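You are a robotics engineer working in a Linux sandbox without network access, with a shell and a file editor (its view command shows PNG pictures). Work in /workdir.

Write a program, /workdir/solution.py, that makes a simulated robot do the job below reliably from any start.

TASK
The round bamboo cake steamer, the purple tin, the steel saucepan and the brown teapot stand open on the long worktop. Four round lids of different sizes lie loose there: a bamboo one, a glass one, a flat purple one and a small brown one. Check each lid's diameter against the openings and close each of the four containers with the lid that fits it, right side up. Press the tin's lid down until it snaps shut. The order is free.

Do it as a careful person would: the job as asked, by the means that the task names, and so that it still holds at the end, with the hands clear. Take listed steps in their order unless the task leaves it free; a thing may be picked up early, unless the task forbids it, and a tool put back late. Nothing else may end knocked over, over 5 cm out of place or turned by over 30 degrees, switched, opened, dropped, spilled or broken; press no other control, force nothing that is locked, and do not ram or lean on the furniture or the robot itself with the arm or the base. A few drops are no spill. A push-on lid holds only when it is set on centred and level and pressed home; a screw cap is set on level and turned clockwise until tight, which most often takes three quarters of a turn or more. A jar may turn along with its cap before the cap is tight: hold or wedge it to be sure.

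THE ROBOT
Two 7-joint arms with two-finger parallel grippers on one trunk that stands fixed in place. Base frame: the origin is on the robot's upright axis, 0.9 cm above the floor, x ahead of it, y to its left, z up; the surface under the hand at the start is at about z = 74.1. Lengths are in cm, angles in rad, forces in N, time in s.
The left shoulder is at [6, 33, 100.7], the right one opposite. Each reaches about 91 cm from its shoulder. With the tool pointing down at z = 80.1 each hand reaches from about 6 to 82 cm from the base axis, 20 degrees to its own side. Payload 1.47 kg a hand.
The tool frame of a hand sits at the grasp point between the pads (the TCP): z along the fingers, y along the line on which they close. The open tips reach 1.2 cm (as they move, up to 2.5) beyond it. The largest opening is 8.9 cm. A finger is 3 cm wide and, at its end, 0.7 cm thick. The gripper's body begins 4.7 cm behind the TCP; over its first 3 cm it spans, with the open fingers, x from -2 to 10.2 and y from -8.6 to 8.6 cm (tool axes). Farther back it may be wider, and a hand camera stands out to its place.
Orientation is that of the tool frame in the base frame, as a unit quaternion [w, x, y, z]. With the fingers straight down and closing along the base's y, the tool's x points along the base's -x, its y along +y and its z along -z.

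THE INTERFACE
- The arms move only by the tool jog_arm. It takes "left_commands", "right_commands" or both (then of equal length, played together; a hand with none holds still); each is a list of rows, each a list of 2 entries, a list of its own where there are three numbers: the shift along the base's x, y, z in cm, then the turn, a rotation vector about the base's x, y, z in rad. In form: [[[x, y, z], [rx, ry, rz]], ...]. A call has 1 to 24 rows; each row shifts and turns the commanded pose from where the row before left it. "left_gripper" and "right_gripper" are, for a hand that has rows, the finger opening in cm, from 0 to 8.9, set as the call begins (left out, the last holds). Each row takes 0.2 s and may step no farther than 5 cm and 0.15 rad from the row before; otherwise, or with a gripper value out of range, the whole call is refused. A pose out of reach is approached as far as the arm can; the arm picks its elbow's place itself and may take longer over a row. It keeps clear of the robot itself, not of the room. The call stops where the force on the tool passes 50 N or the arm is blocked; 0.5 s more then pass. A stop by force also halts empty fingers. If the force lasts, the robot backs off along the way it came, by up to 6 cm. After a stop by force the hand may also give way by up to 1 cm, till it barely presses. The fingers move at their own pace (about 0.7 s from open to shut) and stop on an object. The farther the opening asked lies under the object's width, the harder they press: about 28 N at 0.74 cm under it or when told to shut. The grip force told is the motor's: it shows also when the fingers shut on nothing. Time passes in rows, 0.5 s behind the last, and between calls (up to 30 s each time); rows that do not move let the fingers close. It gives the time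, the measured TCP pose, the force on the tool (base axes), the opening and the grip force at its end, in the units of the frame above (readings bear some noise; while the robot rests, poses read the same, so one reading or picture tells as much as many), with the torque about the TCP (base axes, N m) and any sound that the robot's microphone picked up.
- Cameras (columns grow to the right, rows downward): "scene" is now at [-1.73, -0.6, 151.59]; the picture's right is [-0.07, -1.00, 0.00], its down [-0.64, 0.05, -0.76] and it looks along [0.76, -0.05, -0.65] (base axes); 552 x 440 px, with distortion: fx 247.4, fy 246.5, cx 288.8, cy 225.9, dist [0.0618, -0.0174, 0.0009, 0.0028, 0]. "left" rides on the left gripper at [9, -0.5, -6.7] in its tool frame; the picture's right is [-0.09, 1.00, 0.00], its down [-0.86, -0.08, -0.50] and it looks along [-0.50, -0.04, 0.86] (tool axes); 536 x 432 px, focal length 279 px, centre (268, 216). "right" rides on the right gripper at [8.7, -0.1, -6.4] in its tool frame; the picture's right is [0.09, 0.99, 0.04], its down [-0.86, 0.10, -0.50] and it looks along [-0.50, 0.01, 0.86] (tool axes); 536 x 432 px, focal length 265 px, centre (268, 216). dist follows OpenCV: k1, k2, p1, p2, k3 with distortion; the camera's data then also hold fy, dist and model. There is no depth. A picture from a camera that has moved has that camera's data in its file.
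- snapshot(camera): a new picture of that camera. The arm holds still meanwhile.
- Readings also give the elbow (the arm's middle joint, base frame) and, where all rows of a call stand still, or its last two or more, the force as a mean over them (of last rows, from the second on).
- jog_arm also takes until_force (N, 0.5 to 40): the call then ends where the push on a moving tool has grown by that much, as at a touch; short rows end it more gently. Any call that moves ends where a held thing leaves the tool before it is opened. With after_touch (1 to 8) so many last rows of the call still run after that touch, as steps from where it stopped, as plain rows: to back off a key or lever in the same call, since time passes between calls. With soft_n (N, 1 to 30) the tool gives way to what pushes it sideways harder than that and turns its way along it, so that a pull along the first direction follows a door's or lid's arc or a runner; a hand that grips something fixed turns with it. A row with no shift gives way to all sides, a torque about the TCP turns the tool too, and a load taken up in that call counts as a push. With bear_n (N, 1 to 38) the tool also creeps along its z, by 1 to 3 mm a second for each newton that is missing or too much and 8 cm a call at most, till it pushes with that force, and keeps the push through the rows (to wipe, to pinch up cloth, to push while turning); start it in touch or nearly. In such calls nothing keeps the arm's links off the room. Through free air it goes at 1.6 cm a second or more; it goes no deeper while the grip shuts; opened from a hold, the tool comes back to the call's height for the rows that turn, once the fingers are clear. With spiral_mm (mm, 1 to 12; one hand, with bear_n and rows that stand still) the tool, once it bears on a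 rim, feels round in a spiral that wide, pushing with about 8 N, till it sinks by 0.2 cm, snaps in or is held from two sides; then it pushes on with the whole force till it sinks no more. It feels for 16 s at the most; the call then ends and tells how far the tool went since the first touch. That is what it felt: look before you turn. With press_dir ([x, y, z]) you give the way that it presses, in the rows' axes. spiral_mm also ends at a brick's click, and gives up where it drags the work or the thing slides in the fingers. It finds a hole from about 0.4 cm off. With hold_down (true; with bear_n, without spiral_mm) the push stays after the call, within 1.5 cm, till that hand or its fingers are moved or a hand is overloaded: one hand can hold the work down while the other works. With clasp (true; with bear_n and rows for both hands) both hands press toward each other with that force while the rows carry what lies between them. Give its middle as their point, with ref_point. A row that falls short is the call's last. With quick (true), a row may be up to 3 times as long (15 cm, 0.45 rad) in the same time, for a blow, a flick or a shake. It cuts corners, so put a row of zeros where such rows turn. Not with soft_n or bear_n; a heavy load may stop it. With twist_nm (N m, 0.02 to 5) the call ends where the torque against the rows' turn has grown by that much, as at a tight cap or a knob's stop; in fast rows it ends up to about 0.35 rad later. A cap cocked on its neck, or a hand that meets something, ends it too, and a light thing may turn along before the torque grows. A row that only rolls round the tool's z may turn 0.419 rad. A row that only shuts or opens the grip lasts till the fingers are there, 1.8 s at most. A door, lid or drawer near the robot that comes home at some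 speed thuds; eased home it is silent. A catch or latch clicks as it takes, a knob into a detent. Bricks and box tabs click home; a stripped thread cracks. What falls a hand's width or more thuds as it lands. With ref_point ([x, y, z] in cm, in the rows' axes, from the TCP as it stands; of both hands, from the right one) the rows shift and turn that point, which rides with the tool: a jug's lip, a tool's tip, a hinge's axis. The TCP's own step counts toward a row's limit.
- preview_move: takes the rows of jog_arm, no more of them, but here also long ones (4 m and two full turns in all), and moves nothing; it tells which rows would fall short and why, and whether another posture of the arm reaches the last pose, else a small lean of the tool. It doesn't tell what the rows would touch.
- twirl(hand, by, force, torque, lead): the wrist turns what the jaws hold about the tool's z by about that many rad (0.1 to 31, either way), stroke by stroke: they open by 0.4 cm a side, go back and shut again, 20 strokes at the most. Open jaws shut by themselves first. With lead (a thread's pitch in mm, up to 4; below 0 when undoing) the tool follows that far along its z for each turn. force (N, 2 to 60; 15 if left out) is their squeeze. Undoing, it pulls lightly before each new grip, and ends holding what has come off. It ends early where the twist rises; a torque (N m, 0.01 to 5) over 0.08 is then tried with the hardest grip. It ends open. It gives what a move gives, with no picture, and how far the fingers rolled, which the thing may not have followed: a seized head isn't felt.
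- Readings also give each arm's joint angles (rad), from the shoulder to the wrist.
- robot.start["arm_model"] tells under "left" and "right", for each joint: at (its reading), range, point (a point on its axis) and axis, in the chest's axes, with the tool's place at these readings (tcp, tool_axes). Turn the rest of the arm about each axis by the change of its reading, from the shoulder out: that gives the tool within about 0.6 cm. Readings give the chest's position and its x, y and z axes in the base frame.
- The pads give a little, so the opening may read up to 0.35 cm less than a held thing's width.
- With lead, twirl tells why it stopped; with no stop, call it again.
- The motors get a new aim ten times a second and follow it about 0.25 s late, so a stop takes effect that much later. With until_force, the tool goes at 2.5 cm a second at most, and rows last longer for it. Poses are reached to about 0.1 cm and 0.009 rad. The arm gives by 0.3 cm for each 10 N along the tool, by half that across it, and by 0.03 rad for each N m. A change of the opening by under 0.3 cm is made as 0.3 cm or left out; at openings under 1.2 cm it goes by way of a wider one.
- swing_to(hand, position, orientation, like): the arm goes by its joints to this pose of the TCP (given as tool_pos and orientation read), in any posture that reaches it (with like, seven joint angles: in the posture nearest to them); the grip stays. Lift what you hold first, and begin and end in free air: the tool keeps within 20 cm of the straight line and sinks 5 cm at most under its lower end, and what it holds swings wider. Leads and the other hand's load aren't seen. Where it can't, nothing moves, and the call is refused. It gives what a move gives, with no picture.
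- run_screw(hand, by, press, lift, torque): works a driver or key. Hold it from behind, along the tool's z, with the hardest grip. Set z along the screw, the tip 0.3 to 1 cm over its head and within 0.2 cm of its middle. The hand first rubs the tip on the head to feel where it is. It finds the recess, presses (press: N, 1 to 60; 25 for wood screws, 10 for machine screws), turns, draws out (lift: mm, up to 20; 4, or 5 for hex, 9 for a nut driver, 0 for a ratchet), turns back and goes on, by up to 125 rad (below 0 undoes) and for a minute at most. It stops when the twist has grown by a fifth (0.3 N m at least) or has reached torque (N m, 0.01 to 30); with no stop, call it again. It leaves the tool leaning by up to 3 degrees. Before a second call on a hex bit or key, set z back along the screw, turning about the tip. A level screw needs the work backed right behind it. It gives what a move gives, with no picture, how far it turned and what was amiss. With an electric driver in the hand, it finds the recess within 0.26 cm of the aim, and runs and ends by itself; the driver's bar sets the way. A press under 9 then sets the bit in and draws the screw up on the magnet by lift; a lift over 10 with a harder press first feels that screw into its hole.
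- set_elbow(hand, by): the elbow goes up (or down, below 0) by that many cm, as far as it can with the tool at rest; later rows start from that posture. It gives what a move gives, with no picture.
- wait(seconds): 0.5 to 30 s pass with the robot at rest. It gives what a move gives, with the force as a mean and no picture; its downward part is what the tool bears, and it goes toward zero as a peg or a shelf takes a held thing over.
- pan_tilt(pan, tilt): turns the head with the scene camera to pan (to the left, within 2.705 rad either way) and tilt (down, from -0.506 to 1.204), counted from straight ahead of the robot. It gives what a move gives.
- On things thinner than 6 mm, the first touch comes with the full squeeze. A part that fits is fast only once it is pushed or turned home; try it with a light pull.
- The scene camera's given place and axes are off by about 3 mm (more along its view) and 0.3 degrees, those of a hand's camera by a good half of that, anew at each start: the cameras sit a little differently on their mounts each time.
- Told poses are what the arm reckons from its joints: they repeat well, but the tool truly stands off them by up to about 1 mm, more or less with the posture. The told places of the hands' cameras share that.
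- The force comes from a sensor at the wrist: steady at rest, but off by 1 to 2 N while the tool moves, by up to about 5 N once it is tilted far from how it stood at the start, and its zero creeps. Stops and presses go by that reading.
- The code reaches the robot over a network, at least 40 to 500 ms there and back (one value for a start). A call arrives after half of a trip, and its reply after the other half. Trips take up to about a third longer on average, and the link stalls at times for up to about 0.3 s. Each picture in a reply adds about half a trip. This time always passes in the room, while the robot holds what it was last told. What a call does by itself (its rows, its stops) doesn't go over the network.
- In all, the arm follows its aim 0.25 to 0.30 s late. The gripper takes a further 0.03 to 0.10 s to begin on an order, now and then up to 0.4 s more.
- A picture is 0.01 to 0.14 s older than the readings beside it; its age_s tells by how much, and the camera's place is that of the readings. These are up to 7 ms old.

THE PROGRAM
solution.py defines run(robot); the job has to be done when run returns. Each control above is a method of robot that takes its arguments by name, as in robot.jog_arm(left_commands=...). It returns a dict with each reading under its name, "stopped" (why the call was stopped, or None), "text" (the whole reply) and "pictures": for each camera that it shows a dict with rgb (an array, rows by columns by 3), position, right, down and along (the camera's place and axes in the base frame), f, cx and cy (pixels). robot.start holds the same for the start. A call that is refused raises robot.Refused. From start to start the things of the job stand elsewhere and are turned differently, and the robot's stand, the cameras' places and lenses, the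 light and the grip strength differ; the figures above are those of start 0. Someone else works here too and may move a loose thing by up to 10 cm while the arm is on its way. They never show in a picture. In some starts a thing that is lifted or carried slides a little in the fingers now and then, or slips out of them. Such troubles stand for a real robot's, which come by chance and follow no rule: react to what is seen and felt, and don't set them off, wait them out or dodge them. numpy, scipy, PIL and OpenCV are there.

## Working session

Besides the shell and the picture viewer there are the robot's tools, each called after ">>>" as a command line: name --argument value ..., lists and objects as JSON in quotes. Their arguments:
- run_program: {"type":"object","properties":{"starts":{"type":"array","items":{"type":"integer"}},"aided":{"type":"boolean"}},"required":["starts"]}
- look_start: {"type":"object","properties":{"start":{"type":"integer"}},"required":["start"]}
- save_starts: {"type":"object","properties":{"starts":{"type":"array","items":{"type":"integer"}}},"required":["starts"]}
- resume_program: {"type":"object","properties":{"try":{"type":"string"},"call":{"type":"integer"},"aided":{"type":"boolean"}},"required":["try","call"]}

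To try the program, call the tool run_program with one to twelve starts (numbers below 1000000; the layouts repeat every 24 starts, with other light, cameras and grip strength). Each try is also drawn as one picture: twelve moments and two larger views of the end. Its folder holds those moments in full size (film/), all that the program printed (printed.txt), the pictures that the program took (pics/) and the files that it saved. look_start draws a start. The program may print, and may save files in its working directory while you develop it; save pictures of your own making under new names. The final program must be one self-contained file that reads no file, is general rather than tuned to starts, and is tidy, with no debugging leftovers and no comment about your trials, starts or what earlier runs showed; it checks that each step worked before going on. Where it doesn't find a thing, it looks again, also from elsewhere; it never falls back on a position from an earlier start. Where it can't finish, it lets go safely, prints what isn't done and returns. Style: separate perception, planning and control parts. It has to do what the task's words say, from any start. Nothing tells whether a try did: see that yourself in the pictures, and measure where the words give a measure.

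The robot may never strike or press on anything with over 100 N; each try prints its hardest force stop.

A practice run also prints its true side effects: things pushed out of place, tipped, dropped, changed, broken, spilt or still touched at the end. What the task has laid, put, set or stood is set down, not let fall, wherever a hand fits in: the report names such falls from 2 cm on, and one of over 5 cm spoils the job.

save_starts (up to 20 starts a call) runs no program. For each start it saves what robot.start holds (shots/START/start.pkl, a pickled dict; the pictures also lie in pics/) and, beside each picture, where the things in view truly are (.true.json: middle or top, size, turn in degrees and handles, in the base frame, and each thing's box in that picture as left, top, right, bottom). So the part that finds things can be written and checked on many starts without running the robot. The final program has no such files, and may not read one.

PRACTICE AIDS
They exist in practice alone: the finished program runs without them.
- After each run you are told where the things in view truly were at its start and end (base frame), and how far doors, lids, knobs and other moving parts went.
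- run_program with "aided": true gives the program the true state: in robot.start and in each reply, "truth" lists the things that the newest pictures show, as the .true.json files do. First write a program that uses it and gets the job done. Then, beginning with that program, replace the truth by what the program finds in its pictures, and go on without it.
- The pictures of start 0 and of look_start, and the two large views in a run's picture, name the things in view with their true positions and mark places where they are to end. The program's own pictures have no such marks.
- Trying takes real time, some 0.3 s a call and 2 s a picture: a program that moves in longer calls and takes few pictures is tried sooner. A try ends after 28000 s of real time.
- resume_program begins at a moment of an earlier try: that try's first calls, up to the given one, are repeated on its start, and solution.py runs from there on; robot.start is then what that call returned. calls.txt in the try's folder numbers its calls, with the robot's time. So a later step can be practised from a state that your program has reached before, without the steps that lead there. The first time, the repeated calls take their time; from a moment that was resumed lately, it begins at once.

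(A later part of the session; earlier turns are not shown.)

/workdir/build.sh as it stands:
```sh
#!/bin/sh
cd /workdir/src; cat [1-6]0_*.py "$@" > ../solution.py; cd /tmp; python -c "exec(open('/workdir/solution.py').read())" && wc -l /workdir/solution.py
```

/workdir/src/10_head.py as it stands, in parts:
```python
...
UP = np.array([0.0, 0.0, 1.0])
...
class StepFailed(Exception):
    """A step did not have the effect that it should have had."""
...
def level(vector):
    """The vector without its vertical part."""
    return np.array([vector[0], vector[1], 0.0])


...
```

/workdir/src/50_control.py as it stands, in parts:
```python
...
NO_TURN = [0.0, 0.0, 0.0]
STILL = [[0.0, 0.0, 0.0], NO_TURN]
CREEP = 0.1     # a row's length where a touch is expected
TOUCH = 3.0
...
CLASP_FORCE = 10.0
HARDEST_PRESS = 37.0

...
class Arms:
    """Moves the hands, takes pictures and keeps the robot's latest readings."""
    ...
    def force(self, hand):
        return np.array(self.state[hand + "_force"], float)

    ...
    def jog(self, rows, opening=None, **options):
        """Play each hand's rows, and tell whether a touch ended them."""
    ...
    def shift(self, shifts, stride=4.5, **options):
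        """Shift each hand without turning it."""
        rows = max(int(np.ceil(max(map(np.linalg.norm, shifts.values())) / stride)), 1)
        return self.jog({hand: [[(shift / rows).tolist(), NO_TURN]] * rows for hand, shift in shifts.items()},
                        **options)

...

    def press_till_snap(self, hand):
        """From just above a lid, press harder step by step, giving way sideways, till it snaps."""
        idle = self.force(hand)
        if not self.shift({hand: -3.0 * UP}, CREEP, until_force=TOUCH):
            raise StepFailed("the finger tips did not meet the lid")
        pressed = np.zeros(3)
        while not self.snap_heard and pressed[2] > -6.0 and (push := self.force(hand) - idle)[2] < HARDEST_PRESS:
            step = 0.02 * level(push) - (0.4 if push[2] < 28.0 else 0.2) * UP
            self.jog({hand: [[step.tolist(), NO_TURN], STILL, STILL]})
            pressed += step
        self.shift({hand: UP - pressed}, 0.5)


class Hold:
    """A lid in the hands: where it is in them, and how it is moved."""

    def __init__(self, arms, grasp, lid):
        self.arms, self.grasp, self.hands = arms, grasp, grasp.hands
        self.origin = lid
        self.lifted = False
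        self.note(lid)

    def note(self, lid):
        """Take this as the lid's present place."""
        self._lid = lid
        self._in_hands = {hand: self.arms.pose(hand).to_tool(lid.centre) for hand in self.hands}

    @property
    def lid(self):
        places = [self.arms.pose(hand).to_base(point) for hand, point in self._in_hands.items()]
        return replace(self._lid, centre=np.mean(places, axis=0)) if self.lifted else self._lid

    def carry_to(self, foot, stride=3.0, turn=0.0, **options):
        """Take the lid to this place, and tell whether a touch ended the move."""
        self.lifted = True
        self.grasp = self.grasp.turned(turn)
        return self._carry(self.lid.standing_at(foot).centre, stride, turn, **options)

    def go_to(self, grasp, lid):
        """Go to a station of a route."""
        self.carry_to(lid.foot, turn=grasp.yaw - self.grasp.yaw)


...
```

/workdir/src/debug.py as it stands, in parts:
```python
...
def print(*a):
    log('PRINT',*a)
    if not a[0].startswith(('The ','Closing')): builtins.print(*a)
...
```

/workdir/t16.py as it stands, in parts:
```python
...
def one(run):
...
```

>>> resume_program --try "025_start122" --call 151 --aided true

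```text
start 122: the program ran to its end; ended at 1583 s after 901 calls; force stops 1, the hardest at 50 N; side effects: teapot was pushed out of place; teapot lid is still touched; picture: runs/031_start122/film.png
truly, at the start (base frame, cm): steamer lid middle [51.5, 33.4, 78.1], turned -177.0 degrees; bamboo steamer middle [75.5, 28.2, 79.1], turned -68.0 degrees; purple milk powder tin middle [79.1, 10.3, 83.9], turned -92.0 degrees; teapot lid middle [66.0, 11.3, 77.5], turned -87.0 degrees; teapot middle [57.5, -23.0, 81.4], turned -79.0 degrees; saucepan lid middle [55.0, -6.4, 78.4], turned -86.0 degrees; saucepan middle [89.6, -14.4, 80.4], turned 5.0 degrees; tin lid middle [51.6, 15.5, 76.1], turned -86.0 degrees; measuring jug middle [68.4, -45.2, 82.8], turned -32.0 degrees
truly, at the end (base frame, cm): steamer lid middle [75.6, 28.1, 84.4], turned 176.0 degrees; bamboo steamer middle [75.5, 28.2, 79.1], turned -68.0 degrees; purple milk powder tin middle [79.1, 10.3, 83.9], turned -92.0 degrees; teapot lid middle [51.3, -26.3, 89.0], turned 152.0 degrees; teapot middle [51.6, -26.3, 81.4], turned -151.0 degrees; saucepan lid middle [81.2, -15.1, 87.0], turned -12.0 degrees; saucepan middle [89.6, -14.4, 80.4], turned 5.0 degrees; measuring jug middle [68.4, -45.2, 82.8], turned -32.0 degrees; tin lid middle [51.6, 15.5, 76.1], turned -86.0 degrees
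same yaw 1 [(49, 'at 50 N (t', array([0.11, 0.01]), -1, 0)] (array([ 57.5, -23.3,  89. ]), -127.0, 0) (array([ 57.5, -23.1,  81.4]), -81.0, 0)
level 0 [] (array([ 56.7, -25.4,  89. ]), -129.0, 1) (array([ 56.8, -24.8,  81.4]), -93.0, 0)
tilted 0 [] (array([ 51.3, -26.3,  89. ]), 152.0, 0) (array([ 51.6, -26.3,  81.4]), -151.0, 0)
```

```bash
cd /workdir && python - <<'E'
p='src/50_control.py'; s=open(p).read()
a=s.index("    def press_till_snap"); b=s.index("class Hold:")
s=s[:a]+'''    def press_till_snap(self, hand):
        """From just above a lid, press harder step by step, giving way sideways, till it snaps.

        Under the hardest push the arm gives by more than a call may end with, so that push goes down and back in one.
        """
        idle = self.force(hand)
        if not self.shift({hand: -3.0 * UP}, CREEP, until_force=TOUCH):
            raise StepFailed("the finger tips did not meet the lid")
        pressed, push, step = np.zeros(3), np.zeros(3), -PRESS_STEP * UP
        while not self.snap_heard and pressed[2] > -2.7 and push[2] < 28.0:
            self.jog({hand: [[step.tolist(), NO_TURN], STILL, STILL]})
            pressed += step
            push = self.force(hand) - idle
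            step = 0.02 * level(push) - PRESS_STEP * UP
        if not self.snap_heard:
            missing = HARDEST_PRESS / np.clip(push[2], HARDEST_PRESS / 2, HARDEST_PRESS) - 1
            stroke = missing * pressed[2] / step[2] * step
            self.jog({hand: [[(share * stroke).tolist(), NO_TURN] for share in (0.4, 0.3, 0.3, 0, 0, 0, -0.5, -0.5)]})
        self.shift({hand: UP - pressed}, 0.5)


'''+s[b:]
s=s.replace("HARDEST_PRESS = 37.0","PRESS_STEP = 0.4\nHARDEST_PRESS = 39.0")
open(p,'w').write(s)
E
cat > src/probe.py <<'E'


np.set_printoptions(precision=2,suppress=True,linewidth=200)
def _show(r,h='right'):
    t={t['name']:t for t in r.get('truth',[])}.get('purple milk powder tin',{})
    print('%.1f'%r['time_s'],np.array(r[h+'_tool_pos']),'F',np.array(r[h+'_force']),r.get('heard'),(r['stopped'] or '')[:70],t.get('centre'),t.get('tilt'))
def run(robot):
    class R:
        Refused=robot.Refused
        start=dict(robot.start,arm_model=None)
        def __getattr__(s,n):
            def f(**k):
                r=getattr(robot,n)(**k); _show(r); return r
            return f
    a=Arms(R())
    a.press_till_snap('right'); print(a.snap_heard)
E
./build.sh probe.py
```

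```text
1518 /workdir/solution.py
```

>>> resume_program --try "025_start131" --call 225 --aided true

```text
start 131: the program ran to its end; ended at 384 s after 11 calls; force stops 0; side effects: the hand isn't clear of powder tin/cap; picture: runs/032_start131/film.png
truly, at the start (base frame, cm): steamer lid middle [53.7, 34.4, 77.9], turned 130.0 degrees; bamboo steamer middle [78.0, 15.2, 78.9], turned -104.0 degrees; purple milk powder tin middle [81.2, -2.2, 83.7], turned 174.0 degrees; teapot lid middle [66.7, -0.7, 77.3], turned -179.0 degrees; teapot middle [53.3, -36.8, 81.3], turned -111.0 degrees; saucepan lid middle [52.3, -15.9, 78.2], turned -94.0 degrees; saucepan middle [85.7, -25.9, 80.2], turned -7.0 degrees; tin lid middle [51.8, 6.2, 75.9], turned -94.0 degrees
truly, at the end (base frame, cm): steamer lid middle [78.0, 15.2, 84.2], turned 166.0 degrees; bamboo steamer middle [78.0, 15.2, 78.9], turned -104.0 degrees; purple milk powder tin middle [81.2, -2.2, 83.7], turned 174.0 degrees; teapot middle [53.3, -36.8, 81.3], turned -111.0 degrees; saucepan lid middle [77.4, -24.9, 86.9], turned -108.0 degrees; saucepan middle [85.7, -25.9, 80.2], turned -7.0 degrees; tin lid middle [81.2, -2.2, 91.8], turned -95.0 degrees; dish rack middle [105.2, -6.5, 81.2], turned -94.0 degrees; spray bottle trigger middle [74.6, 49.9, 97.8], turned to -0.0 degrees (shut 0.0, open 20.0); top drawer middle [62.2, 4.4, 62.3], slid to 0.0 (shut 0.0, open 38.0); blunt wok scraper middle [88.6, 34.4, 76.3], turned -8.0 degrees; grey rag middle [112.0, 22.3, 76.8], its own corners [[111.8, 31.5, 75.4], [107.1, 24.6, 75.4], [107.3, 12.8, 77.3], [121.6, 23.5, 75.9]], 41% lying open
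truly, parts that move: spray bottle trigger turns from 0 (shut) to 20 (open) degrees: -0 at the start, -0 to -0 on the way, -0 at the end; top drawer slides from 0 (shut) to 380 (open) mm: 0 at the start, 0 to 0 on the way, 0 at the end
367.0 [80.88 -2.24 95.45] F [ 0.1 -0.3 -0.1] None  [81.1, -2.2, 83.7] 0
368.7 [80.89 -2.24 95.44] F [ 0.1 -0.4  0.8] None stopped in row 4 (right hand): the force on the tool changed by as muc [81.1, -2.2, 83.7] 0
370.2 [80.91 -2.24 95.43] F [-0.3 -0.7  3.4] None  [81.1, -2.2, 83.7] 0
371.7 [80.93 -2.24 95.41] F [-2.4 -1.5  7. ] None  [81.1, -2.2, 83.7] 0
373.2 [80.89 -2.22 95.39] F [-2.2 -1.4  9.5] None  [81.1, -2.2, 83.7] 0
374.8 [80.88 -2.23 95.38] F [-3.1 -1.  12.4] None  [81.2, -2.2, 83.7] 0
376.2 [80.86 -2.24 95.37] F [-1.3 -0.6 15.9] None  [81.2, -2.2, 83.7] 0
377.8 [80.86 -2.24 95.36] F [-2.7 -1.3 18.2] None  [81.2, -2.2, 83.7] 0
379.3 [80.85 -2.24 95.35] F [-2.4 -1.6 20.8] None  [81.2, -2.2, 83.7] 0
381.8 [80.82 -2.29 95.22] F [-4.6 -1.8 21.3] snap  [81.2, -2.2, 83.7] 0
384.3 [80.9  -2.25 96.41] F [ 0.2  0.3 -0.1] None  [81.2, -2.2, 83.7] 0
True
```

```bash
cd /workdir && ./build.sh && awk 'length>120' solution.py | wc -l && diff final_v1.py solution.py; tail -12 solution.py; cp solution.py final_v2.py
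```

```text
1502 /workdir/solution.py
0
925c925,926
< HARDEST_PRESS = 37.0
---
> PRESS_STEP = 0.4
> HARDEST_PRESS = 39.0
1073c1074,1077
<         """From just above a lid, press harder step by step, giving way sideways, till it snaps."""
---
>         """From just above a lid, press harder step by step, giving way sideways, till it snaps.
> 
>         Under the hardest push the arm gives by more than a call may end with, so that push goes down and back in one.
>         """
1077,1079c1081,1082
<         pressed = np.zeros(3)
<         while not self.snap_heard and pressed[2] > -6.0 and (push := self.force(hand) - idle)[2] < HARDEST_PRESS:
<             step = 0.02 * level(push) - (0.4 if push[2] < 28.0 else 0.2) * UP
---
>         pressed, push, step = np.zeros(3), np.zeros(3), -PRESS_STEP * UP
>         while not self.snap_heard and pressed[2] > -2.7 and push[2] < 28.0:
1081a1085,1090
>             push = self.force(hand) - idle
>             step = 0.02 * level(push) - PRESS_STEP * UP
>         if not self.snap_heard:
>             missing = HARDEST_PRESS / np.clip(push[2], HARDEST_PRESS / 2, HARDEST_PRESS) - 1
>             stroke = missing * pressed[2] / step[2] * step
>             self.jog({hand: [[(share * stroke).tolist(), NO_TURN] for share in (0.4, 0.3, 0.3, 0, 0, 0, -0.5, -0.5)]})


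def run(robot):
    job = Job(robot)
    try:
        job.arms.face_worktop()
    except StepFailed as failure:
        print(f"The robot cannot turn to the worktop: {failure}.")
    else:
        job.do()
    still_open = [kind.name for kind in CONTAINERS if kind not in job.closed]
    print(f"Not done: closing the {', the '.join(still_open)}." if still_open else "All four containers are closed.")
```

>>> run_program --starts '[132,133,134,135,136,137,138,139,140,141,142,143]'

```text
start 132: the program ran to its end; ended at 303 s after 238 calls; force stops 0; side effects: none; picture: runs/033_start132/film.png
truly, at the start (base frame, cm): steamer lid middle [49.3, 37.6, 78.4], turned 0.0 degrees; bamboo steamer middle [71.7, 21.8, 79.4], turned -95.0 degrees; purple milk powder tin middle [73.4, 3.8, 84.2], turned -87.0 degrees; teapot lid middle [61.4, 1.1, 77.8], turned -85.0 degrees; teapot middle [56.7, -31.2, 81.7], turned -71.0 degrees; saucepan lid middle [51.6, -13.7, 78.7], turned -85.0 degrees; saucepan middle [86.1, -19.0, 80.7], turned -3.0 degrees; tin lid middle [47.8, 8.0, 76.4], turned -85.0 degrees
truly, at the end (base frame, cm): steamer lid middle [71.7, 21.8, 84.7], turned -10.0 degrees; bamboo steamer middle [71.7, 21.8, 79.4], turned -95.0 degrees; purple milk powder tin middle [73.5, 3.8, 84.2], turned -87.0 degrees; teapot lid middle [56.9, -31.6, 88.7], turned -159.0 degrees; teapot middle [56.7, -31.2, 81.7], turned -71.0 degrees; saucepan lid middle [77.6, -18.5, 87.4], turned -29.0 degrees; saucepan middle [86.0, -19.0, 80.7], turned -3.0 degrees; spray bottle trigger middle [69.3, 54.2, 98.3], turned to -0.0 degrees (shut 0.0, open 20.0); measuring jug middle [60.8, -55.2, 83.0], turned -68.0 degrees; spray bottle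 middle [72.4, 52.2, 89.3], turned -33.0 degrees
truly, parts that move: spray bottle trigger turns from 0 (shut) to 20 (open) degrees: -0 at the start, -0 to -0 on the way, -0 at the end; dish soap pump slides from 0 (shut) to 13 (open) mm: -0 at the start, -0 to -0 on the way, -0 at the end; top drawer slides from 0 (shut) to 380 (open) mm: 0 at the start, 0 to 0 on the way, 0 at the end; right sink cupboard door turns from 0 (shut) to 88 (open) degrees: 0 at the start, 0 to 0 on the way, 0 at the end; rice cooker heat dial turns from 210 (shut) to 0 (open) degrees: 210 at the start, 210 to 210 on the way, 210 at the end; dial turns from 0 (shut) to 355 (open) degrees: 0 at the start, 0 to 0 on the way, 0 at the end; middle drawer slides from 0 (shut) to 380 (open) mm: 0 at the start, 0 to 0 on the way, 0 at the end; food cupboard door turns from 0 (shut) to 88 (open) degrees: 0 at the start, 0 to 0 on the way, 0 at the end
Closing the steamer.
The steamer (20.0 cm) is closed with the bamboo lid (20.0 cm).
Closing the saucepan.
The saucepan (17.9 cm) is closed with the glass lid (18.0 cm).
Closing the teapot.
The teapot (7.7 cm) is closed with the brown lid (8.6 cm).
Closing the tin.
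The tin (11.6 cm) is closed with the purple lid (12.8 cm).
All four containers are closed.

start 133: the program ran to its end; ended at 347 s after 268 calls; force stops 0; side effects: none; picture: runs/033_start133/film.png
truly, at the start (base frame, cm): steamer lid middle [51.6, 36.3, 78.5], turned 27.0 degrees; bamboo steamer middle [78.9, 16.9, 79.5], turned -87.0 degrees; purple milk powder tin middle [78.0, -1.1, 84.3], turned 178.0 degrees; teapot lid middle [65.3, -2.0, 77.9], turned -88.0 degrees; teapot middle [54.7, -36.6, 81.9], turned -84.0 degrees; saucepan lid middle [54.7, -16.3, 78.9], turned -88.0 degrees; saucepan middle [89.8, -24.7, 80.8], turned -4.0 degrees; tin lid middle [52.1, 5.6, 76.5], turned -88.0 degrees
truly, at the end (base frame, cm): steamer lid middle [79.0, 16.8, 84.8], turned -12.0 degrees; bamboo steamer middle [78.9, 16.9, 79.5], turned -87.0 degrees; purple milk powder tin middle [78.0, -1.2, 84.3], turned 178.0 degrees; teapot lid middle [54.8, -36.9, 88.8], turned -158.0 degrees; teapot middle [54.7, -36.6, 81.9], turned -84.0 degrees; saucepan lid middle [81.4, -24.1, 87.5], turned -104.0 degrees; saucepan middle [89.8, -24.7, 80.8], turned -4.0 degrees; measuring jug middle [66.8, -51.1, 83.2], turned -102.0 degrees
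truly, parts that move: spray bottle trigger turns from 0 (shut) to 20 (open) degrees: -0 at the start, -0 to -0 on the way, -0 at the end; dish soap pump slides from 0 (shut) to 13 (open) mm: -0 at the start, -0 to -0 on the way, -0 at the end; top drawer slides from 0 (shut) to 380 (open) mm: 0 at the start, 0 to 0 on the way, 0 at the end; right sink cupboard door turns from 0 (shut) to 88 (open) degrees: 0 at the start, 0 to 0 on the way, 0 at the end; rice cooker heat dial turns from 210 (shut) to 0 (open) degrees: 210 at the start, 210 to 210 on the way, 210 at the end; dial turns from 0 (shut) to 355 (open) degrees: 0 at the start, 0 to 0 on the way, 0 at the end; middle drawer slides from 0 (shut) to 380 (open) mm: 0 at the start, 0 to 0 on the way, 0 at the end; food cupboard door turns from 0 (shut) to 88 (open) degrees: 0 at the start, 0 to 0 on the way, 0 at the end
Closing the steamer.
The steamer (20.0 cm) is closed with the bamboo lid (20.0 cm).
Closing the saucepan.
That did not work: stopped in row 5 (right hand): the held thing left the tool; the commanded pose is now the measured one.
Closing the saucepan.
The saucepan (17.9 cm) is closed with the glass lid (18.0 cm).
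Closing the teapot.
The teapot (7.7 cm) is closed with the brown lid (8.6 cm).
Closing the tin.
The tin (11.6 cm) is closed with the purple lid (12.8 cm).
All four containers are closed.

start 134: the program ran to its end; ended at 309 s after 240 calls; force stops 0; side effects: none; picture: runs/033_start134/film.png
truly, at the start (base frame, cm): steamer lid middle [51.2, 23.9, 76.6], turned -10.0 degrees; bamboo steamer middle [74.3, 9.9, 77.6], turned 164.0 degrees; purple milk powder tin middle [76.0, -7.3, 82.5], turned -95.0 degrees; teapot lid middle [61.2, -4.1, 76.1], turned -95.0 degrees; teapot middle [46.5, -34.7, 80.0], turned 18.0 degrees; saucepan lid middle [49.1, -17.1, 77.0], turned -95.0 degrees; saucepan middle [79.5, -30.6, 79.0], turned -4.0 degrees; tin lid middle [49.0, 5.0, 74.7], turned -95.0 degrees
truly, at the end (base frame, cm): steamer lid middle [74.3, 9.8, 83.0], turned -19.0 degrees; bamboo steamer middle [74.3, 9.9, 77.6], turned 164.0 degrees; purple milk powder tin middle [76.0, -7.3, 82.5], turned -95.0 degrees; teapot lid middle [47.0, -34.6, 87.0], turned -125.0 degrees; teapot middle [46.5, -34.7, 80.0], turned 18.0 degrees; saucepan lid middle [71.1, -29.9, 85.6], turned -113.0 degrees; saucepan middle [79.5, -30.6, 79.0], turned -4.0 degrees; measuring jug middle [46.9, -59.3, 81.3], turned -61.0 degrees
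truly, parts that move: dish soap pump slides from 0 (shut) to 13 (open) mm: -0 at the start, -0 to -0 on the way, -0 at the end; top drawer slides from 0 (shut) to 380 (open) mm: 0 at the start, 0 to 0 on the way, 0 at the end; middle drawer slides from 0 (shut) to 380 (open) mm: 0 at the start, 0 to 0 on the way, 0 at the end; right sink cupboard door turns from 0 (shut) to 88 (open) degrees: 0 at the start, 0 to 0 on the way, 0 at the end; rice cooker heat dial turns from 210 (shut) to 0 (open) degrees: 210 at the start, 210 to 210 on the way, 210 at the end; dial turns from 0 (shut) to 355 (open) degrees: 0 at the start, 0 to 0 on the way, 0 at the end; food cupboard door turns from 0 (shut) to 88 (open) degrees: 0 at the start, 0 to 0 on the way, 0 at the end
Closing the steamer.
The steamer (20.0 cm) is closed with the bamboo lid (20.1 cm).
Closing the saucepan.
The saucepan (17.9 cm) is closed with the glass lid (17.9 cm).
Closing the teapot.
The teapot (7.7 cm) is closed with the brown lid (8.6 cm).
Closing the tin.
The tin (11.6 cm) is closed with the purple lid (12.8 cm).
All four containers are closed.

start 135: the program ran to its end; ended at 332 s after 264 calls; force stops 0; side effects: none; picture: runs/033_start135/film.png
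truly, at the start (base frame, cm): steamer lid middle [48.8, 41.0, 77.6], turned 22.0 degrees; bamboo steamer middle [71.8, 21.1, 78.6], turned -80.0 degrees; purple milk powder tin middle [75.0, -2.5, 83.4], turned -106.0 degrees; teapot lid middle [59.4, 2.3, 77.0], turned -92.0 degrees; teapot middle [47.0, -30.8, 81.0], turned -171.0 degrees; saucepan lid middle [47.9, -11.3, 78.0], turned -92.0 degrees; saucepan middle [79.9, -22.5, 79.9], turned 2.0 degrees; tin lid middle [46.6, 10.7, 75.6], turned -92.0 degrees
truly, at the end (base frame, cm): steamer lid middle [71.9, 21.0, 83.9], turned -10.0 degrees; bamboo steamer middle [71.8, 21.1, 78.6], turned -80.0 degrees; purple milk powder tin middle [75.0, -2.4, 83.4], turned -106.0 degrees; teapot lid middle [46.8, -30.8, 87.9], turned -123.0 degrees; teapot middle [47.0, -30.8, 81.0], turned -171.0 degrees; saucepan lid middle [71.6, -22.8, 86.6], turned -110.0 degrees; saucepan middle [79.9, -22.5, 79.9], turned 2.0 degrees; measuring jug middle [50.1, -47.9, 82.3], turned -55.0 degrees
truly, parts that move: dish soap pump slides from 0 (shut) to 13 (open) mm: -0 at the start, -0 to -0 on the way, -0 at the end; top drawer slides from 0 (shut) to 380 (open) mm: 0 at the start, 0 to 0 on the way, 0 at the end; spray bottle trigger turns from 0 (shut) to 20 (open) degrees: -0 at the start, -0 to -0 on the way, -0 at the end; right sink cupboard door turns from 0 (shut) to 88 (open) degrees: 0 at the start, 0 to 0 on the way, 0 at the end; rice cooker heat dial turns from 210 (shut) to 0 (open) degrees: 210 at the start, 210 to 210 on the way, 210 at the end; dial turns from 0 (shut) to 355 (open) degrees: 0 at the start, 0 to 0 on the way, 0 at the end; middle drawer slides from 0 (shut) to 380 (open) mm: 0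 at the start, 0 to 0 on the way, 0 at the end; food cupboard door turns from 0 (shut) to 88 (open) degrees: 0 at the start, 0 to 0 on the way, 0 at the end
Closing the steamer.
That did not work: the bamboo lid seems to have been moved.
Closing the steamer.
The steamer (20.1 cm) is closed with the bamboo lid (20.2 cm).
Closing the saucepan.
The saucepan (17.9 cm) is closed with the glass lid (18.0 cm).
Closing the teapot.
The teapot (7.7 cm) is closed with the brown lid (8.6 cm).
Closing the tin.
The tin (11.6 cm) is closed with the purple lid (12.8 cm).
All four containers are closed.

start 136: the program ran to its end; ended at 359 s after 259 calls; force stops 0; side effects: none; picture: runs/033_start136/film.png
truly, at the start (base frame, cm): steamer lid middle [48.9, 38.0, 77.7], turned 169.0 degrees; bamboo steamer middle [73.6, 20.1, 78.7], turned -102.0 degrees; purple milk powder tin middle [73.1, -1.5, 83.5], turned -94.0 degrees; teapot lid middle [58.7, 3.6, 77.1], turned -72.0 degrees; teapot middle [46.8, -30.0, 81.1], turned -179.0 degrees; saucepan lid middle [46.4, -11.7, 78.0], turned -94.0 degrees; saucepan middle [80.5, -22.8, 80.0], turned -12.0 degrees; tin lid middle [45.9, 10.4, 75.7], turned -94.0 degrees
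truly, at the end (base frame, cm): steamer lid middle [73.6, 20.1, 84.0], turned 169.0 degrees; bamboo steamer middle [73.6, 20.1, 78.7], turned -102.0 degrees; purple milk powder tin middle [73.1, -1.4, 83.5], turned -94.0 degrees; teapot lid middle [46.7, -29.9, 88.0], turned -102.0 degrees; teapot middle [46.8, -30.0, 81.1], turned -179.0 degrees; saucepan lid middle [72.3, -21.1, 86.7], turned -112.0 degrees; saucepan middle [80.5, -22.8, 80.0], turned -12.0 degrees; measuring jug middle [48.2, -55.5, 82.4], turned -68.0 degrees; spray bottle trigger middle [70.9, 58.2, 97.6], turned to -0.0 degrees (shut 0.0, open 20.0); spray bottle middle [72.0, 54.7, 88.6], turned -72.0 degrees
truly, parts that move: spray bottle trigger turns from 0 (shut) to 20 (open) degrees: -0 at the start, -0 to -0 on the way, -0 at the end; dish soap pump slides from 0 (shut) to 13 (open) mm: -0 at the start, -0 to -0 on the way, -0 at the end; top drawer slides from 0 (shut) to 380 (open) mm: 0 at the start, 0 to 0 on the way, 0 at the end; right sink cupboard door turns from 0 (shut) to 88 (open) degrees: 0 at the start, 0 to 0 on the way, 0 at the end; rice cooker heat dial turns from 210 (shut) to 0 (open) degrees: 210 at the start, 210 to 210 on the way, 210 at the end; dial turns from 0 (shut) to 355 (open) degrees: 0 at the start, 0 to 0 on the way, 0 at the end; middle drawer slides from 0 (shut) to 380 (open) mm: 0 at the start, 0 to 0 on the way, 0 at the end; food cupboard door turns from 0 (shut) to 88 (open) degrees: 0 at the start, 0 to 0 on the way, 0 at the end
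Closing the steamer.
That did not work: the bamboo lid seems to have been moved.
Closing the steamer.
The steamer (20.1 cm) is closed with the bamboo lid (20.1 cm).
Closing the saucepan.
The saucepan (18.0 cm) is closed with the glass lid (18.0 cm).
Closing the teapot.
The teapot (7.6 cm) is closed with the brown lid (8.6 cm).
Closing the tin.
The tin (11.6 cm) is closed with the purple lid (12.8 cm).
All four containers are closed.

start 137: the program ran to its end; ended at 298 s after 238 calls; force stops 0; side effects: none; picture: runs/033_start137/film.png
truly, at the start (base frame, cm): steamer lid middle [45.4, 41.4, 77.8], turned 20.0 degrees; bamboo steamer middle [72.6, 30.1, 78.8], turned -76.0 degrees; purple milk powder tin middle [75.4, 11.6, 83.6], turned -37.0 degrees; teapot lid middle [60.9, 10.9, 77.2], turned -84.0 degrees; teapot middle [53.5, -25.4, 81.1], turned -76.0 degrees; saucepan lid middle [51.4, -4.2, 78.1], turned -84.0 degrees; saucepan middle [85.3, -10.8, 80.1], turned -1.0 degrees; tin lid middle [47.1, 17.5, 75.8], turned -84.0 degrees
truly, at the end (base frame, cm): steamer lid middle [72.7, 30.1, 84.1], turned -3.0 degrees; bamboo steamer middle [72.6, 30.1, 78.8], turned -76.0 degrees; purple milk powder tin middle [75.4, 11.6, 83.6], turned -37.0 degrees; teapot lid middle [53.7, -25.8, 88.1], turned -129.0 degrees; teapot middle [53.5, -25.4, 81.1], turned -76.0 degrees; saucepan lid middle [76.9, -10.7, 86.7], turned -99.0 degrees; saucepan middle [85.3, -10.8, 80.1], turned -1.0 degrees; measuring jug middle [68.1, -41.7, 82.4], turned -63.0 degrees; tin lid middle [75.4, 11.6, 91.7], turned -83.0 degrees
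truly, parts that move: top drawer slides from 0 (shut) to 380 (open) mm: 0 at the start, 0 to 0 on the way, 0 at the end; right sink cupboard door turns from 0 (shut) to 88 (open) degrees: 0 at the start, 0 to 0 on the way, 0 at the end; middle drawer slides from 0 (shut) to 380 (open) mm: 0 at the start, 0 to 0 on the way, 0 at the end; rice cooker heat dial turns from 210 (shut) to 0 (open) degrees: 210 at the start, 210 to 210 on the way, 210 at the end; dial turns from 0 (shut) to 355 (open) degrees: 0 at the start, 0 to 0 on the way, 0 at the end; food cupboard door turns from 0 (shut) to 88 (open) degrees: 0 at the start, 0 to 0 on the way, 0 at the end
Closing the steamer.
The steamer (20.0 cm) is closed with the bamboo lid (20.0 cm).
Closing the saucepan.
The saucepan (18.0 cm) is closed with the glass lid (17.9 cm).
Closing the teapot.
The teapot (7.7 cm) is closed with the brown lid (8.6 cm).
Closing the tin.
The tin (11.5 cm) is closed with the purple lid (12.8 cm).
All four containers are closed.

start 138: the program ran to its end; ended at 342 s after 269 calls; force stops 0; side effects: none; picture: runs/033_start138/film.png
truly, at the start (base frame, cm): steamer lid middle [47.2, 42.1, 78.2], turned 94.0 degrees; bamboo steamer middle [70.6, 23.9, 79.2], turned -75.0 degrees; purple milk powder tin middle [74.7, 5.1, 84.0], turned -128.0 degrees; teapot lid middle [60.8, 4.2, 77.7], turned -84.0 degrees; teapot middle [54.8, -32.7, 81.6], turned -90.0 degrees; saucepan lid middle [51.5, -11.0, 78.6], turned -84.0 degrees; saucepan middle [87.2, -16.6, 80.5], turned -2.0 degrees; tin lid middle [47.0, 10.7, 76.3], turned -84.0 degrees; spray bottle trigger middle [63.2, 58.4, 98.2], turned to -0.0 degrees (shut 0.0, open 20.0)
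truly, at the end (base frame, cm): steamer lid middle [70.6, 24.0, 84.5], turned -8.0 degrees; bamboo steamer middle [70.6, 24.0, 79.2], turned -75.0 degrees; purple milk powder tin middle [74.7, 5.1, 84.0], turned -128.0 degrees; teapot lid middle [55.0, -33.1, 88.6], turned -135.0 degrees; teapot middle [54.8, -32.7, 81.6], turned -90.0 degrees; saucepan lid middle [78.8, -16.4, 87.2], turned -89.0 degrees; saucepan middle [87.2, -16.6, 80.5], turned -2.0 degrees; spray bottle trigger middle [63.2, 58.4, 98.2], turned to -0.0 degrees (shut 0.0, open 20.0); measuring jug middle [68.0, -45.7, 82.9], turned -103.0 degrees; spray bottle middle [66.3, 56.4, 89.1], turned -33.0 degrees
truly, parts that move: spray bottle trigger turns from 0 (shut) to 20 (open) degrees: -0 at the start, -0 to -0 on the way, -0 at the end; top drawer slides from 0 (shut) to 380 (open) mm: 0 at the start, 0 to 0 on the way, 0 at the end; right sink cupboard door turns from 0 (shut) to 88 (open) degrees: 0 at the start, 0 to 0 on the way, 0 at the end; dish soap pump slides from 0 (shut) to 13 (open) mm: -0 at the start, -0 to -0 on the way, -0 at the end; rice cooker heat dial turns from 210 (shut) to 0 (open) degrees: 210 at the start, 210 to 210 on the way, 210 at the end; dial turns from 0 (shut) to 355 (open) degrees: 0 at the start, 0 to 0 on the way, 0 at the end; middle drawer slides from 0 (shut) to 380 (open) mm: 0 at the start, 0 to 0 on the way, 0 at the end; food cupboard door turns from 0 (shut) to 88 (open) degrees: 0 at the start, 0 to 0 on the way, 0 at the end
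Closing the steamer.
The steamer (20.0 cm) is closed with the bamboo lid (20.1 cm).
Closing the saucepan.
The saucepan (17.9 cm) is closed with the glass lid (18.0 cm).
Closing the teapot.
That did not work: stopped in row 6 (right hand): the held thing left the tool; the commanded pose is now the measured one.
Closing the teapot.
The teapot (7.7 cm) is closed with the brown lid (8.6 cm).
Closing the tin.
The tin (11.6 cm) is closed with the purple lid (12.8 cm).
All four containers are closed.

start 139: the program ran to its end; ended at 365 s after 241 calls; force stops 0; side effects: none; picture: runs/033_start139/film.png
truly, at the start (base frame, cm): steamer lid middle [48.5, 33.2, 77.2], turned 20.0 degrees; bamboo steamer middle [76.1, 18.5, 78.2], turned -94.0 degrees; purple milk powder tin middle [79.6, -1.9, 83.1], turned -87.0 degrees; teapot lid middle [66.0, 0.9, 76.7], turned -82.0 degrees; teapot middle [59.5, -33.0, 80.6], turned -78.0 degrees; saucepan lid middle [54.2, -15.2, 77.6], turned -87.0 degrees; saucepan middle [87.7, -23.3, 79.5], turned -8.0 degrees; tin lid middle [51.1, 6.7, 75.3], turned -87.0 degrees; spray bottle trigger middle [67.6, 56.2, 97.2], turned to -0.0 degrees (shut 0.0, open 20.0); blunt wok scraper middle [74.1, 35.1, 75.6], turned -10.0 degrees
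truly, at the end (base frame, cm): steamer lid middle [76.1, 18.6, 83.6], turned -12.0 degrees; bamboo steamer middle [76.1, 18.5, 78.2], turned -94.0 degrees; purple milk powder tin middle [79.6, -1.9, 83.1], turned -87.0 degrees; teapot lid middle [59.8, -33.3, 87.6], turned -119.0 degrees; teapot middle [59.5, -33.0, 80.6], turned -78.0 degrees; saucepan lid middle [79.4, -22.3, 86.3], turned -54.0 degrees; saucepan middle [87.7, -23.3, 79.5], turned -8.0 degrees; spray bottle trigger middle [67.6, 56.2, 97.2], turned to -0.0 degrees (shut 0.0, open 20.0); spray bottle middle [69.0, 52.8, 88.1], turned -68.0 degrees; measuring jug middle [68.7, -53.1, 81.9], turned -86.0 degrees
truly, parts that move: spray bottle trigger turns from 0 (shut) to 20 (open) degrees: -0 at the start, -0 to -0 on the way, -0 at the end; dish soap pump slides from 0 (shut) to 13 (open) mm: -0 at the start, -0 to -0 on the way, -0 at the end; top drawer slides from 0 (shut) to 380 (open) mm: 0 at the start, 0 to 0 on the way, 0 at the end; right sink cupboard door turns from 0 (shut) to 88 (open) degrees: 0 at the start, 0 to 0 on the way, 0 at the end; rice cooker heat dial turns from 210 (shut) to 0 (open) degrees: 210 at the start, 210 to 210 on the way, 210 at the end; dial turns from 0 (shut) to 355 (open) degrees: 0 at the start, 0 to 0 on the way, 0 at the end; middle drawer slides from 0 (shut) to 380 (open) mm: 0 at the start, 0 to 0 on the way, 0 at the end; food cupboard door turns from 0 (shut) to 88 (open) degrees: 0 at the start, 0 to 0 on the way, 0 at the end
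Closing the steamer.
The steamer (20.0 cm) is closed with the bamboo lid (20.0 cm).
Closing the saucepan.
The saucepan (17.9 cm) is closed with the glass lid (17.9 cm).
Closing the teapot.
The teapot (7.7 cm) is closed with the brown lid (8.6 cm).
Closing the tin.
The tin (11.6 cm) is closed with the purple lid (12.8 cm).
All four containers are closed.

start 140: the program ran to its end; ended at 473 s after 278 calls; force stops 0; side effects: none; picture: runs/033_start140/film.png
truly, at the start (base frame, cm): steamer lid middle [57.5, 34.1, 77.5], turned 101.0 degrees; bamboo steamer middle [80.6, 18.9, 78.5], turned -89.0 degrees; purple milk powder tin middle [78.8, -5.6, 83.4], turned 94.0 degrees; teapot lid middle [65.5, 3.2, 77.0], turned 173.0 degrees; teapot middle [51.9, -31.5, 80.9], turned -102.0 degrees; saucepan lid middle [53.5, -12.6, 77.9], turned -94.0 degrees; saucepan middle [85.8, -25.3, 79.9], turned -13.0 degrees; tin lid middle [53.1, 9.5, 75.6], turned -94.0 degrees; measuring jug middle [60.8, -56.5, 82.2], turned -120.0 degrees
truly, at the end (base frame, cm): steamer lid middle [80.6, 18.9, 83.9], turned 169.0 degrees; bamboo steamer middle [80.6, 18.9, 78.5], turned -89.0 degrees; purple milk powder tin middle [78.8, -5.6, 83.4], turned 94.0 degrees; teapot lid middle [52.0, -31.8, 87.9], turned 144.0 degrees; teapot middle [51.9, -31.5, 80.9], turned -102.0 degrees; saucepan lid middle [77.6, -23.6, 86.6], turned -57.0 degrees; saucepan middle [85.8, -25.3, 79.9], turned -13.0 degrees; measuring jug middle [60.8, -56.5, 82.2], turned -120.0 degrees
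truly, parts that move: spray bottle trigger turns from 0 (shut) to 20 (open) degrees: -0 at the start, -0 to -0 on the way, -0 at the end; dish soap pump slides from 0 (shut) to 13 (open) mm: -0 at the start, -0 to -0 on the way, -0 at the end; top drawer slides from 0 (shut) to 380 (open) mm: 0 at the start, 0 to 0 on the way, 0 at the end; right sink cupboard door turns from 0 (shut) to 88 (open) degrees: 0 at the start, 0 to 0 on the way, 0 at the end; middle drawer slides from 0 (shut) to 380 (open) mm: 0 at the start, 0 to 0 on the way, 0 at the end; rice cooker heat dial turns from 210 (shut) to 0 (open) degrees: 210 at the start, 210 to 210 on the way, 210 at the end; dial turns from 0 (shut) to 355 (open) degrees: 0 at the start, 0 to 0 on the way, 0 at the end; food cupboard door turns from 0 (shut) to 88 (open) degrees: 0 at the start, 0 to 0 on the way, 0 at the end
Closing the steamer.
That did not work: stopped in row 3 (left hand): the held thing left the tool; the commanded pose is now the measured one.
Closing the steamer.
The steamer (20.0 cm) is closed with the bamboo lid (20.0 cm).
Closing the saucepan.
The saucepan (17.9 cm) is closed with the glass lid (17.9 cm).
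Closing the teapot.
The teapot (7.7 cm) is closed with the brown lid (8.6 cm).
Closing the tin.
The tin (11.6 cm) is closed with the purple lid (12.8 cm).
All four containers are closed.

start 141: the program ran to its end; ended at 359 s after 270 calls; force stops 0; side effects: none; picture: runs/033_start141/film.png
truly, at the start (base frame, cm): steamer lid middle [54.7, 25.5, 78.0], turned 70.0 degrees; bamboo steamer middle [77.9, 5.7, 79.0], turned -94.0 degrees; purple milk powder tin middle [75.8, -13.7, 83.8], turned 172.0 degrees; teapot lid middle [63.6, -10.5, 77.4], turned -96.0 degrees; teapot middle [48.0, -43.0, 81.4], turned -179.0 degrees; saucepan lid middle [51.1, -23.2, 78.3], turned -96.0 degrees; saucepan middle [84.8, -36.3, 80.3], turned -17.0 degrees; tin lid middle [51.5, -1.1, 76.0], turned -96.0 degrees
truly, at the end (base frame, cm): steamer lid middle [78.0, 5.7, 84.3], turned 160.0 degrees; bamboo steamer middle [77.9, 5.7, 79.0], turned -94.0 degrees; purple milk powder tin middle [75.8, -13.7, 83.8], turned 172.0 degrees; teapot lid middle [47.9, -42.9, 88.3], turned -153.0 degrees; teapot middle [48.0, -43.0, 81.4], turned -179.0 degrees; saucepan lid middle [76.7, -33.9, 86.9], turned -108.0 degrees; saucepan middle [84.8, -36.3, 80.3], turned -17.0 degrees; tin lid middle [75.8, -13.7, 91.9], turned -97.0 degrees; measuring jug middle [53.5, -68.0, 82.7], turned -58.0 degrees
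truly, parts that move: spray bottle trigger turns from 0 (shut) to 20 (open) degrees: -0 at the start, -0 to -0 on the way, -0 at the end; top drawer slides from 0 (shut) to 380 (open) mm: 0 at the start, 0 to 0 on the way, 0 at the end; dish soap pump slides from 0 (shut) to 13 (open) mm: -0 at the start, -0 to -0 on the way, -0 at the end; right sink cupboard door turns from 0 (shut) to 88 (open) degrees: 0 at the start, 0 to 0 on the way, 0 at the end; middle drawer slides from 0 (shut) to 380 (open) mm: 0 at the start, 0 to 0 on the way, 0 at the end; dial turns from 0 (shut) to 355 (open) degrees: 0 at the start, 0 to 0 on the way, 0 at the end; rice cooker heat dial turns from 210 (shut) to 0 (open) degrees: 210 at the start, 210 to 210 on the way, 210 at the end; food cupboard door turns from 0 (shut) to 88 (open) degrees: 0 at the start, 0 to 0 on the way, 0 at the end
Closing the steamer.
The steamer (20.1 cm) is closed with the bamboo lid (20.1 cm).
Closing the saucepan.
That did not work: stopped in row 4 (right hand): the held thing left the tool; the commanded pose is now the measured one.
Closing the saucepan.
The saucepan (17.9 cm) is closed with the glass lid (18.0 cm).
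Closing the teapot.
The teapot (7.7 cm) is closed with the brown lid (8.6 cm).
Closing the tin.
The tin (11.6 cm) is closed with the purple lid (12.8 cm).
All four containers are closed.

start 142: the program ran to its end; ended at 421 s after 242 calls; force stops 0; side effects: none; picture: runs/033_start142/film.png
truly, at the start (base frame, cm): steamer lid middle [50.9, 34.2, 77.7], turned 113.0 degrees; bamboo steamer middle [75.5, 21.9, 78.7], turned -70.0 degrees; purple milk powder tin middle [79.2, 1.3, 83.5], turned -89.0 degrees; teapot lid middle [64.1, 3.0, 77.1], turned -89.0 degrees; teapot middle [55.7, -29.1, 81.1], turned -86.0 degrees; saucepan lid middle [53.4, -11.1, 78.0], turned -89.0 degrees; saucepan middle [85.9, -20.7, 80.0], turned 3.0 degrees; tin lid middle [51.0, 10.8, 75.7], turned -89.0 degrees
truly, at the end (base frame, cm): steamer lid middle [75.5, 21.9, 84.0], turned 171.0 degrees; bamboo steamer middle [75.5, 21.9, 78.7], turned -70.0 degrees; purple milk powder tin middle [79.2, 1.3, 83.5], turned -89.0 degrees; teapot lid middle [55.7, -29.4, 88.0], turned -132.0 degrees; teapot middle [55.7, -29.1, 81.1], turned -86.0 degrees; saucepan lid middle [77.5, -21.0, 86.6], turned -44.0 degrees; saucepan middle [85.9, -20.7, 80.0], turned 3.0 degrees; measuring jug middle [66.6, -53.6, 82.4], turned -35.0 degrees
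truly, parts that move: spray bottle trigger turns from 0 (shut) to 20 (open) degrees: -0 at the start, -0 to -0 on the way, -0 at the end; dish soap pump slides from 0 (shut) to 13 (open) mm: -0 at the start, -0 to -0 on the way, -0 at the end; top drawer slides from 0 (shut) to 380 (open) mm: 0 at the start, 0 to 0 on the way, 0 at the end; right sink cupboard door turns from 0 (shut) to 88 (open) degrees: 0 at the start, 0 to 0 on the way, 0 at the end; middle drawer slides from 0 (shut) to 380 (open) mm: 0 at the start, 0 to 0 on the way, 0 at the end; rice cooker heat dial turns from 210 (shut) to 0 (open) degrees: 210 at the start, 210 to 210 on the way, 210 at the end; dial turns from 0 (shut) to 355 (open) degrees: 0 at the start, 0 to 0 on the way, 0 at the end; food cupboard door turns from 0 (shut) to 88 (open) degrees: 0 at the start, 0 to 0 on the way, 0 at the end
Closing the steamer.
The steamer (20.0 cm) is closed with the bamboo lid (20.0 cm).
Closing the saucepan.
The saucepan (17.9 cm) is closed with the glass lid (18.0 cm).
Closing the teapot.
The teapot (7.8 cm) is closed with the brown lid (8.5 cm).
Closing the tin.
The tin (11.6 cm) is closed with the purple lid (12.8 cm).
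All four containers are closed.

start 143: the program ran to its end; ended at 321 s after 250 calls; force stops 0; side effects: none; picture: runs/033_start143/film.png
truly, at the start (base frame, cm): steamer lid middle [47.8, 42.5, 77.2], turned 176.0 degrees; bamboo steamer middle [70.5, 27.6, 78.2], turned -103.0 degrees; purple milk powder tin middle [71.9, 6.0, 83.0], turned -94.0 degrees; teapot lid middle [59.0, 7.5, 76.6], turned -87.0 degrees; teapot middle [48.1, -29.2, 80.5], turned 0.0 degrees; saucepan lid middle [48.7, -7.0, 77.5], turned -87.0 degrees; saucepan middle [80.5, -14.5, 79.5], turned 1.0 degrees; tin lid middle [45.6, 14.9, 75.2], turned -87.0 degrees; measuring jug middle [54.9, -46.3, 81.9], turned -28.0 degrees
truly, at the end (base frame, cm): steamer lid middle [70.6, 27.6, 83.5], turned 175.0 degrees; bamboo steamer middle [70.5, 27.6, 78.2], turned -103.0 degrees; purple milk powder tin middle [71.9, 6.0, 83.0], turned -94.0 degrees; teapot lid middle [48.8, -29.4, 87.5], turned -131.0 degrees; teapot middle [48.1, -29.4, 80.5], turned 1.0 degrees; saucepan lid middle [72.1, -14.7, 86.1], turned -103.0 degrees; saucepan middle [80.5, -14.5, 79.5], turned 1.0 degrees; measuring jug middle [54.9, -46.3, 81.9], turned -28.0 degrees
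truly, parts that move: dish soap pump slides from 0 (shut) to 13 (open) mm: -0 at the start, -0 to -0 on the way, -0 at the end; top drawer slides from 0 (shut) to 380 (open) mm: 0 at the start, 0 to 0 on the way, 0 at the end; spray bottle trigger turns from 0 (shut) to 20 (open) degrees: -0 at the start, -0 to -0 on the way, -0 at the end; right sink cupboard door turns from 0 (shut) to 88 (open) degrees: 0 at the start, 0 to 0 on the way, 0 at the end; rice cooker heat dial turns from 210 (shut) to 0 (open) degrees: 210 at the start, 210 to 210 on the way, 210 at the end; dial turns from 0 (shut) to 355 (open) degrees: 0 at the start, 0 to 0 on the way, 0 at the end; middle drawer slides from 0 (shut) to 380 (open) mm: 0 at the start, 0 to 0 on the way, 0 at the end; food cupboard door turns from 0 (shut) to 88 (open) degrees: 0 at the start, 0 to 0 on the way, 0 at the end
Closing the steamer.
The steamer (20.1 cm) is closed with the bamboo lid (20.0 cm).
Closing the saucepan.
The saucepan (17.9 cm) is closed with the glass lid (18.0 cm).
Closing the teapot.
The teapot (7.7 cm) is closed with the brown lid (8.6 cm).
Closing the tin.
The tin (11.5 cm) is closed with the purple lid (12.8 cm).
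All four containers are closed.
```

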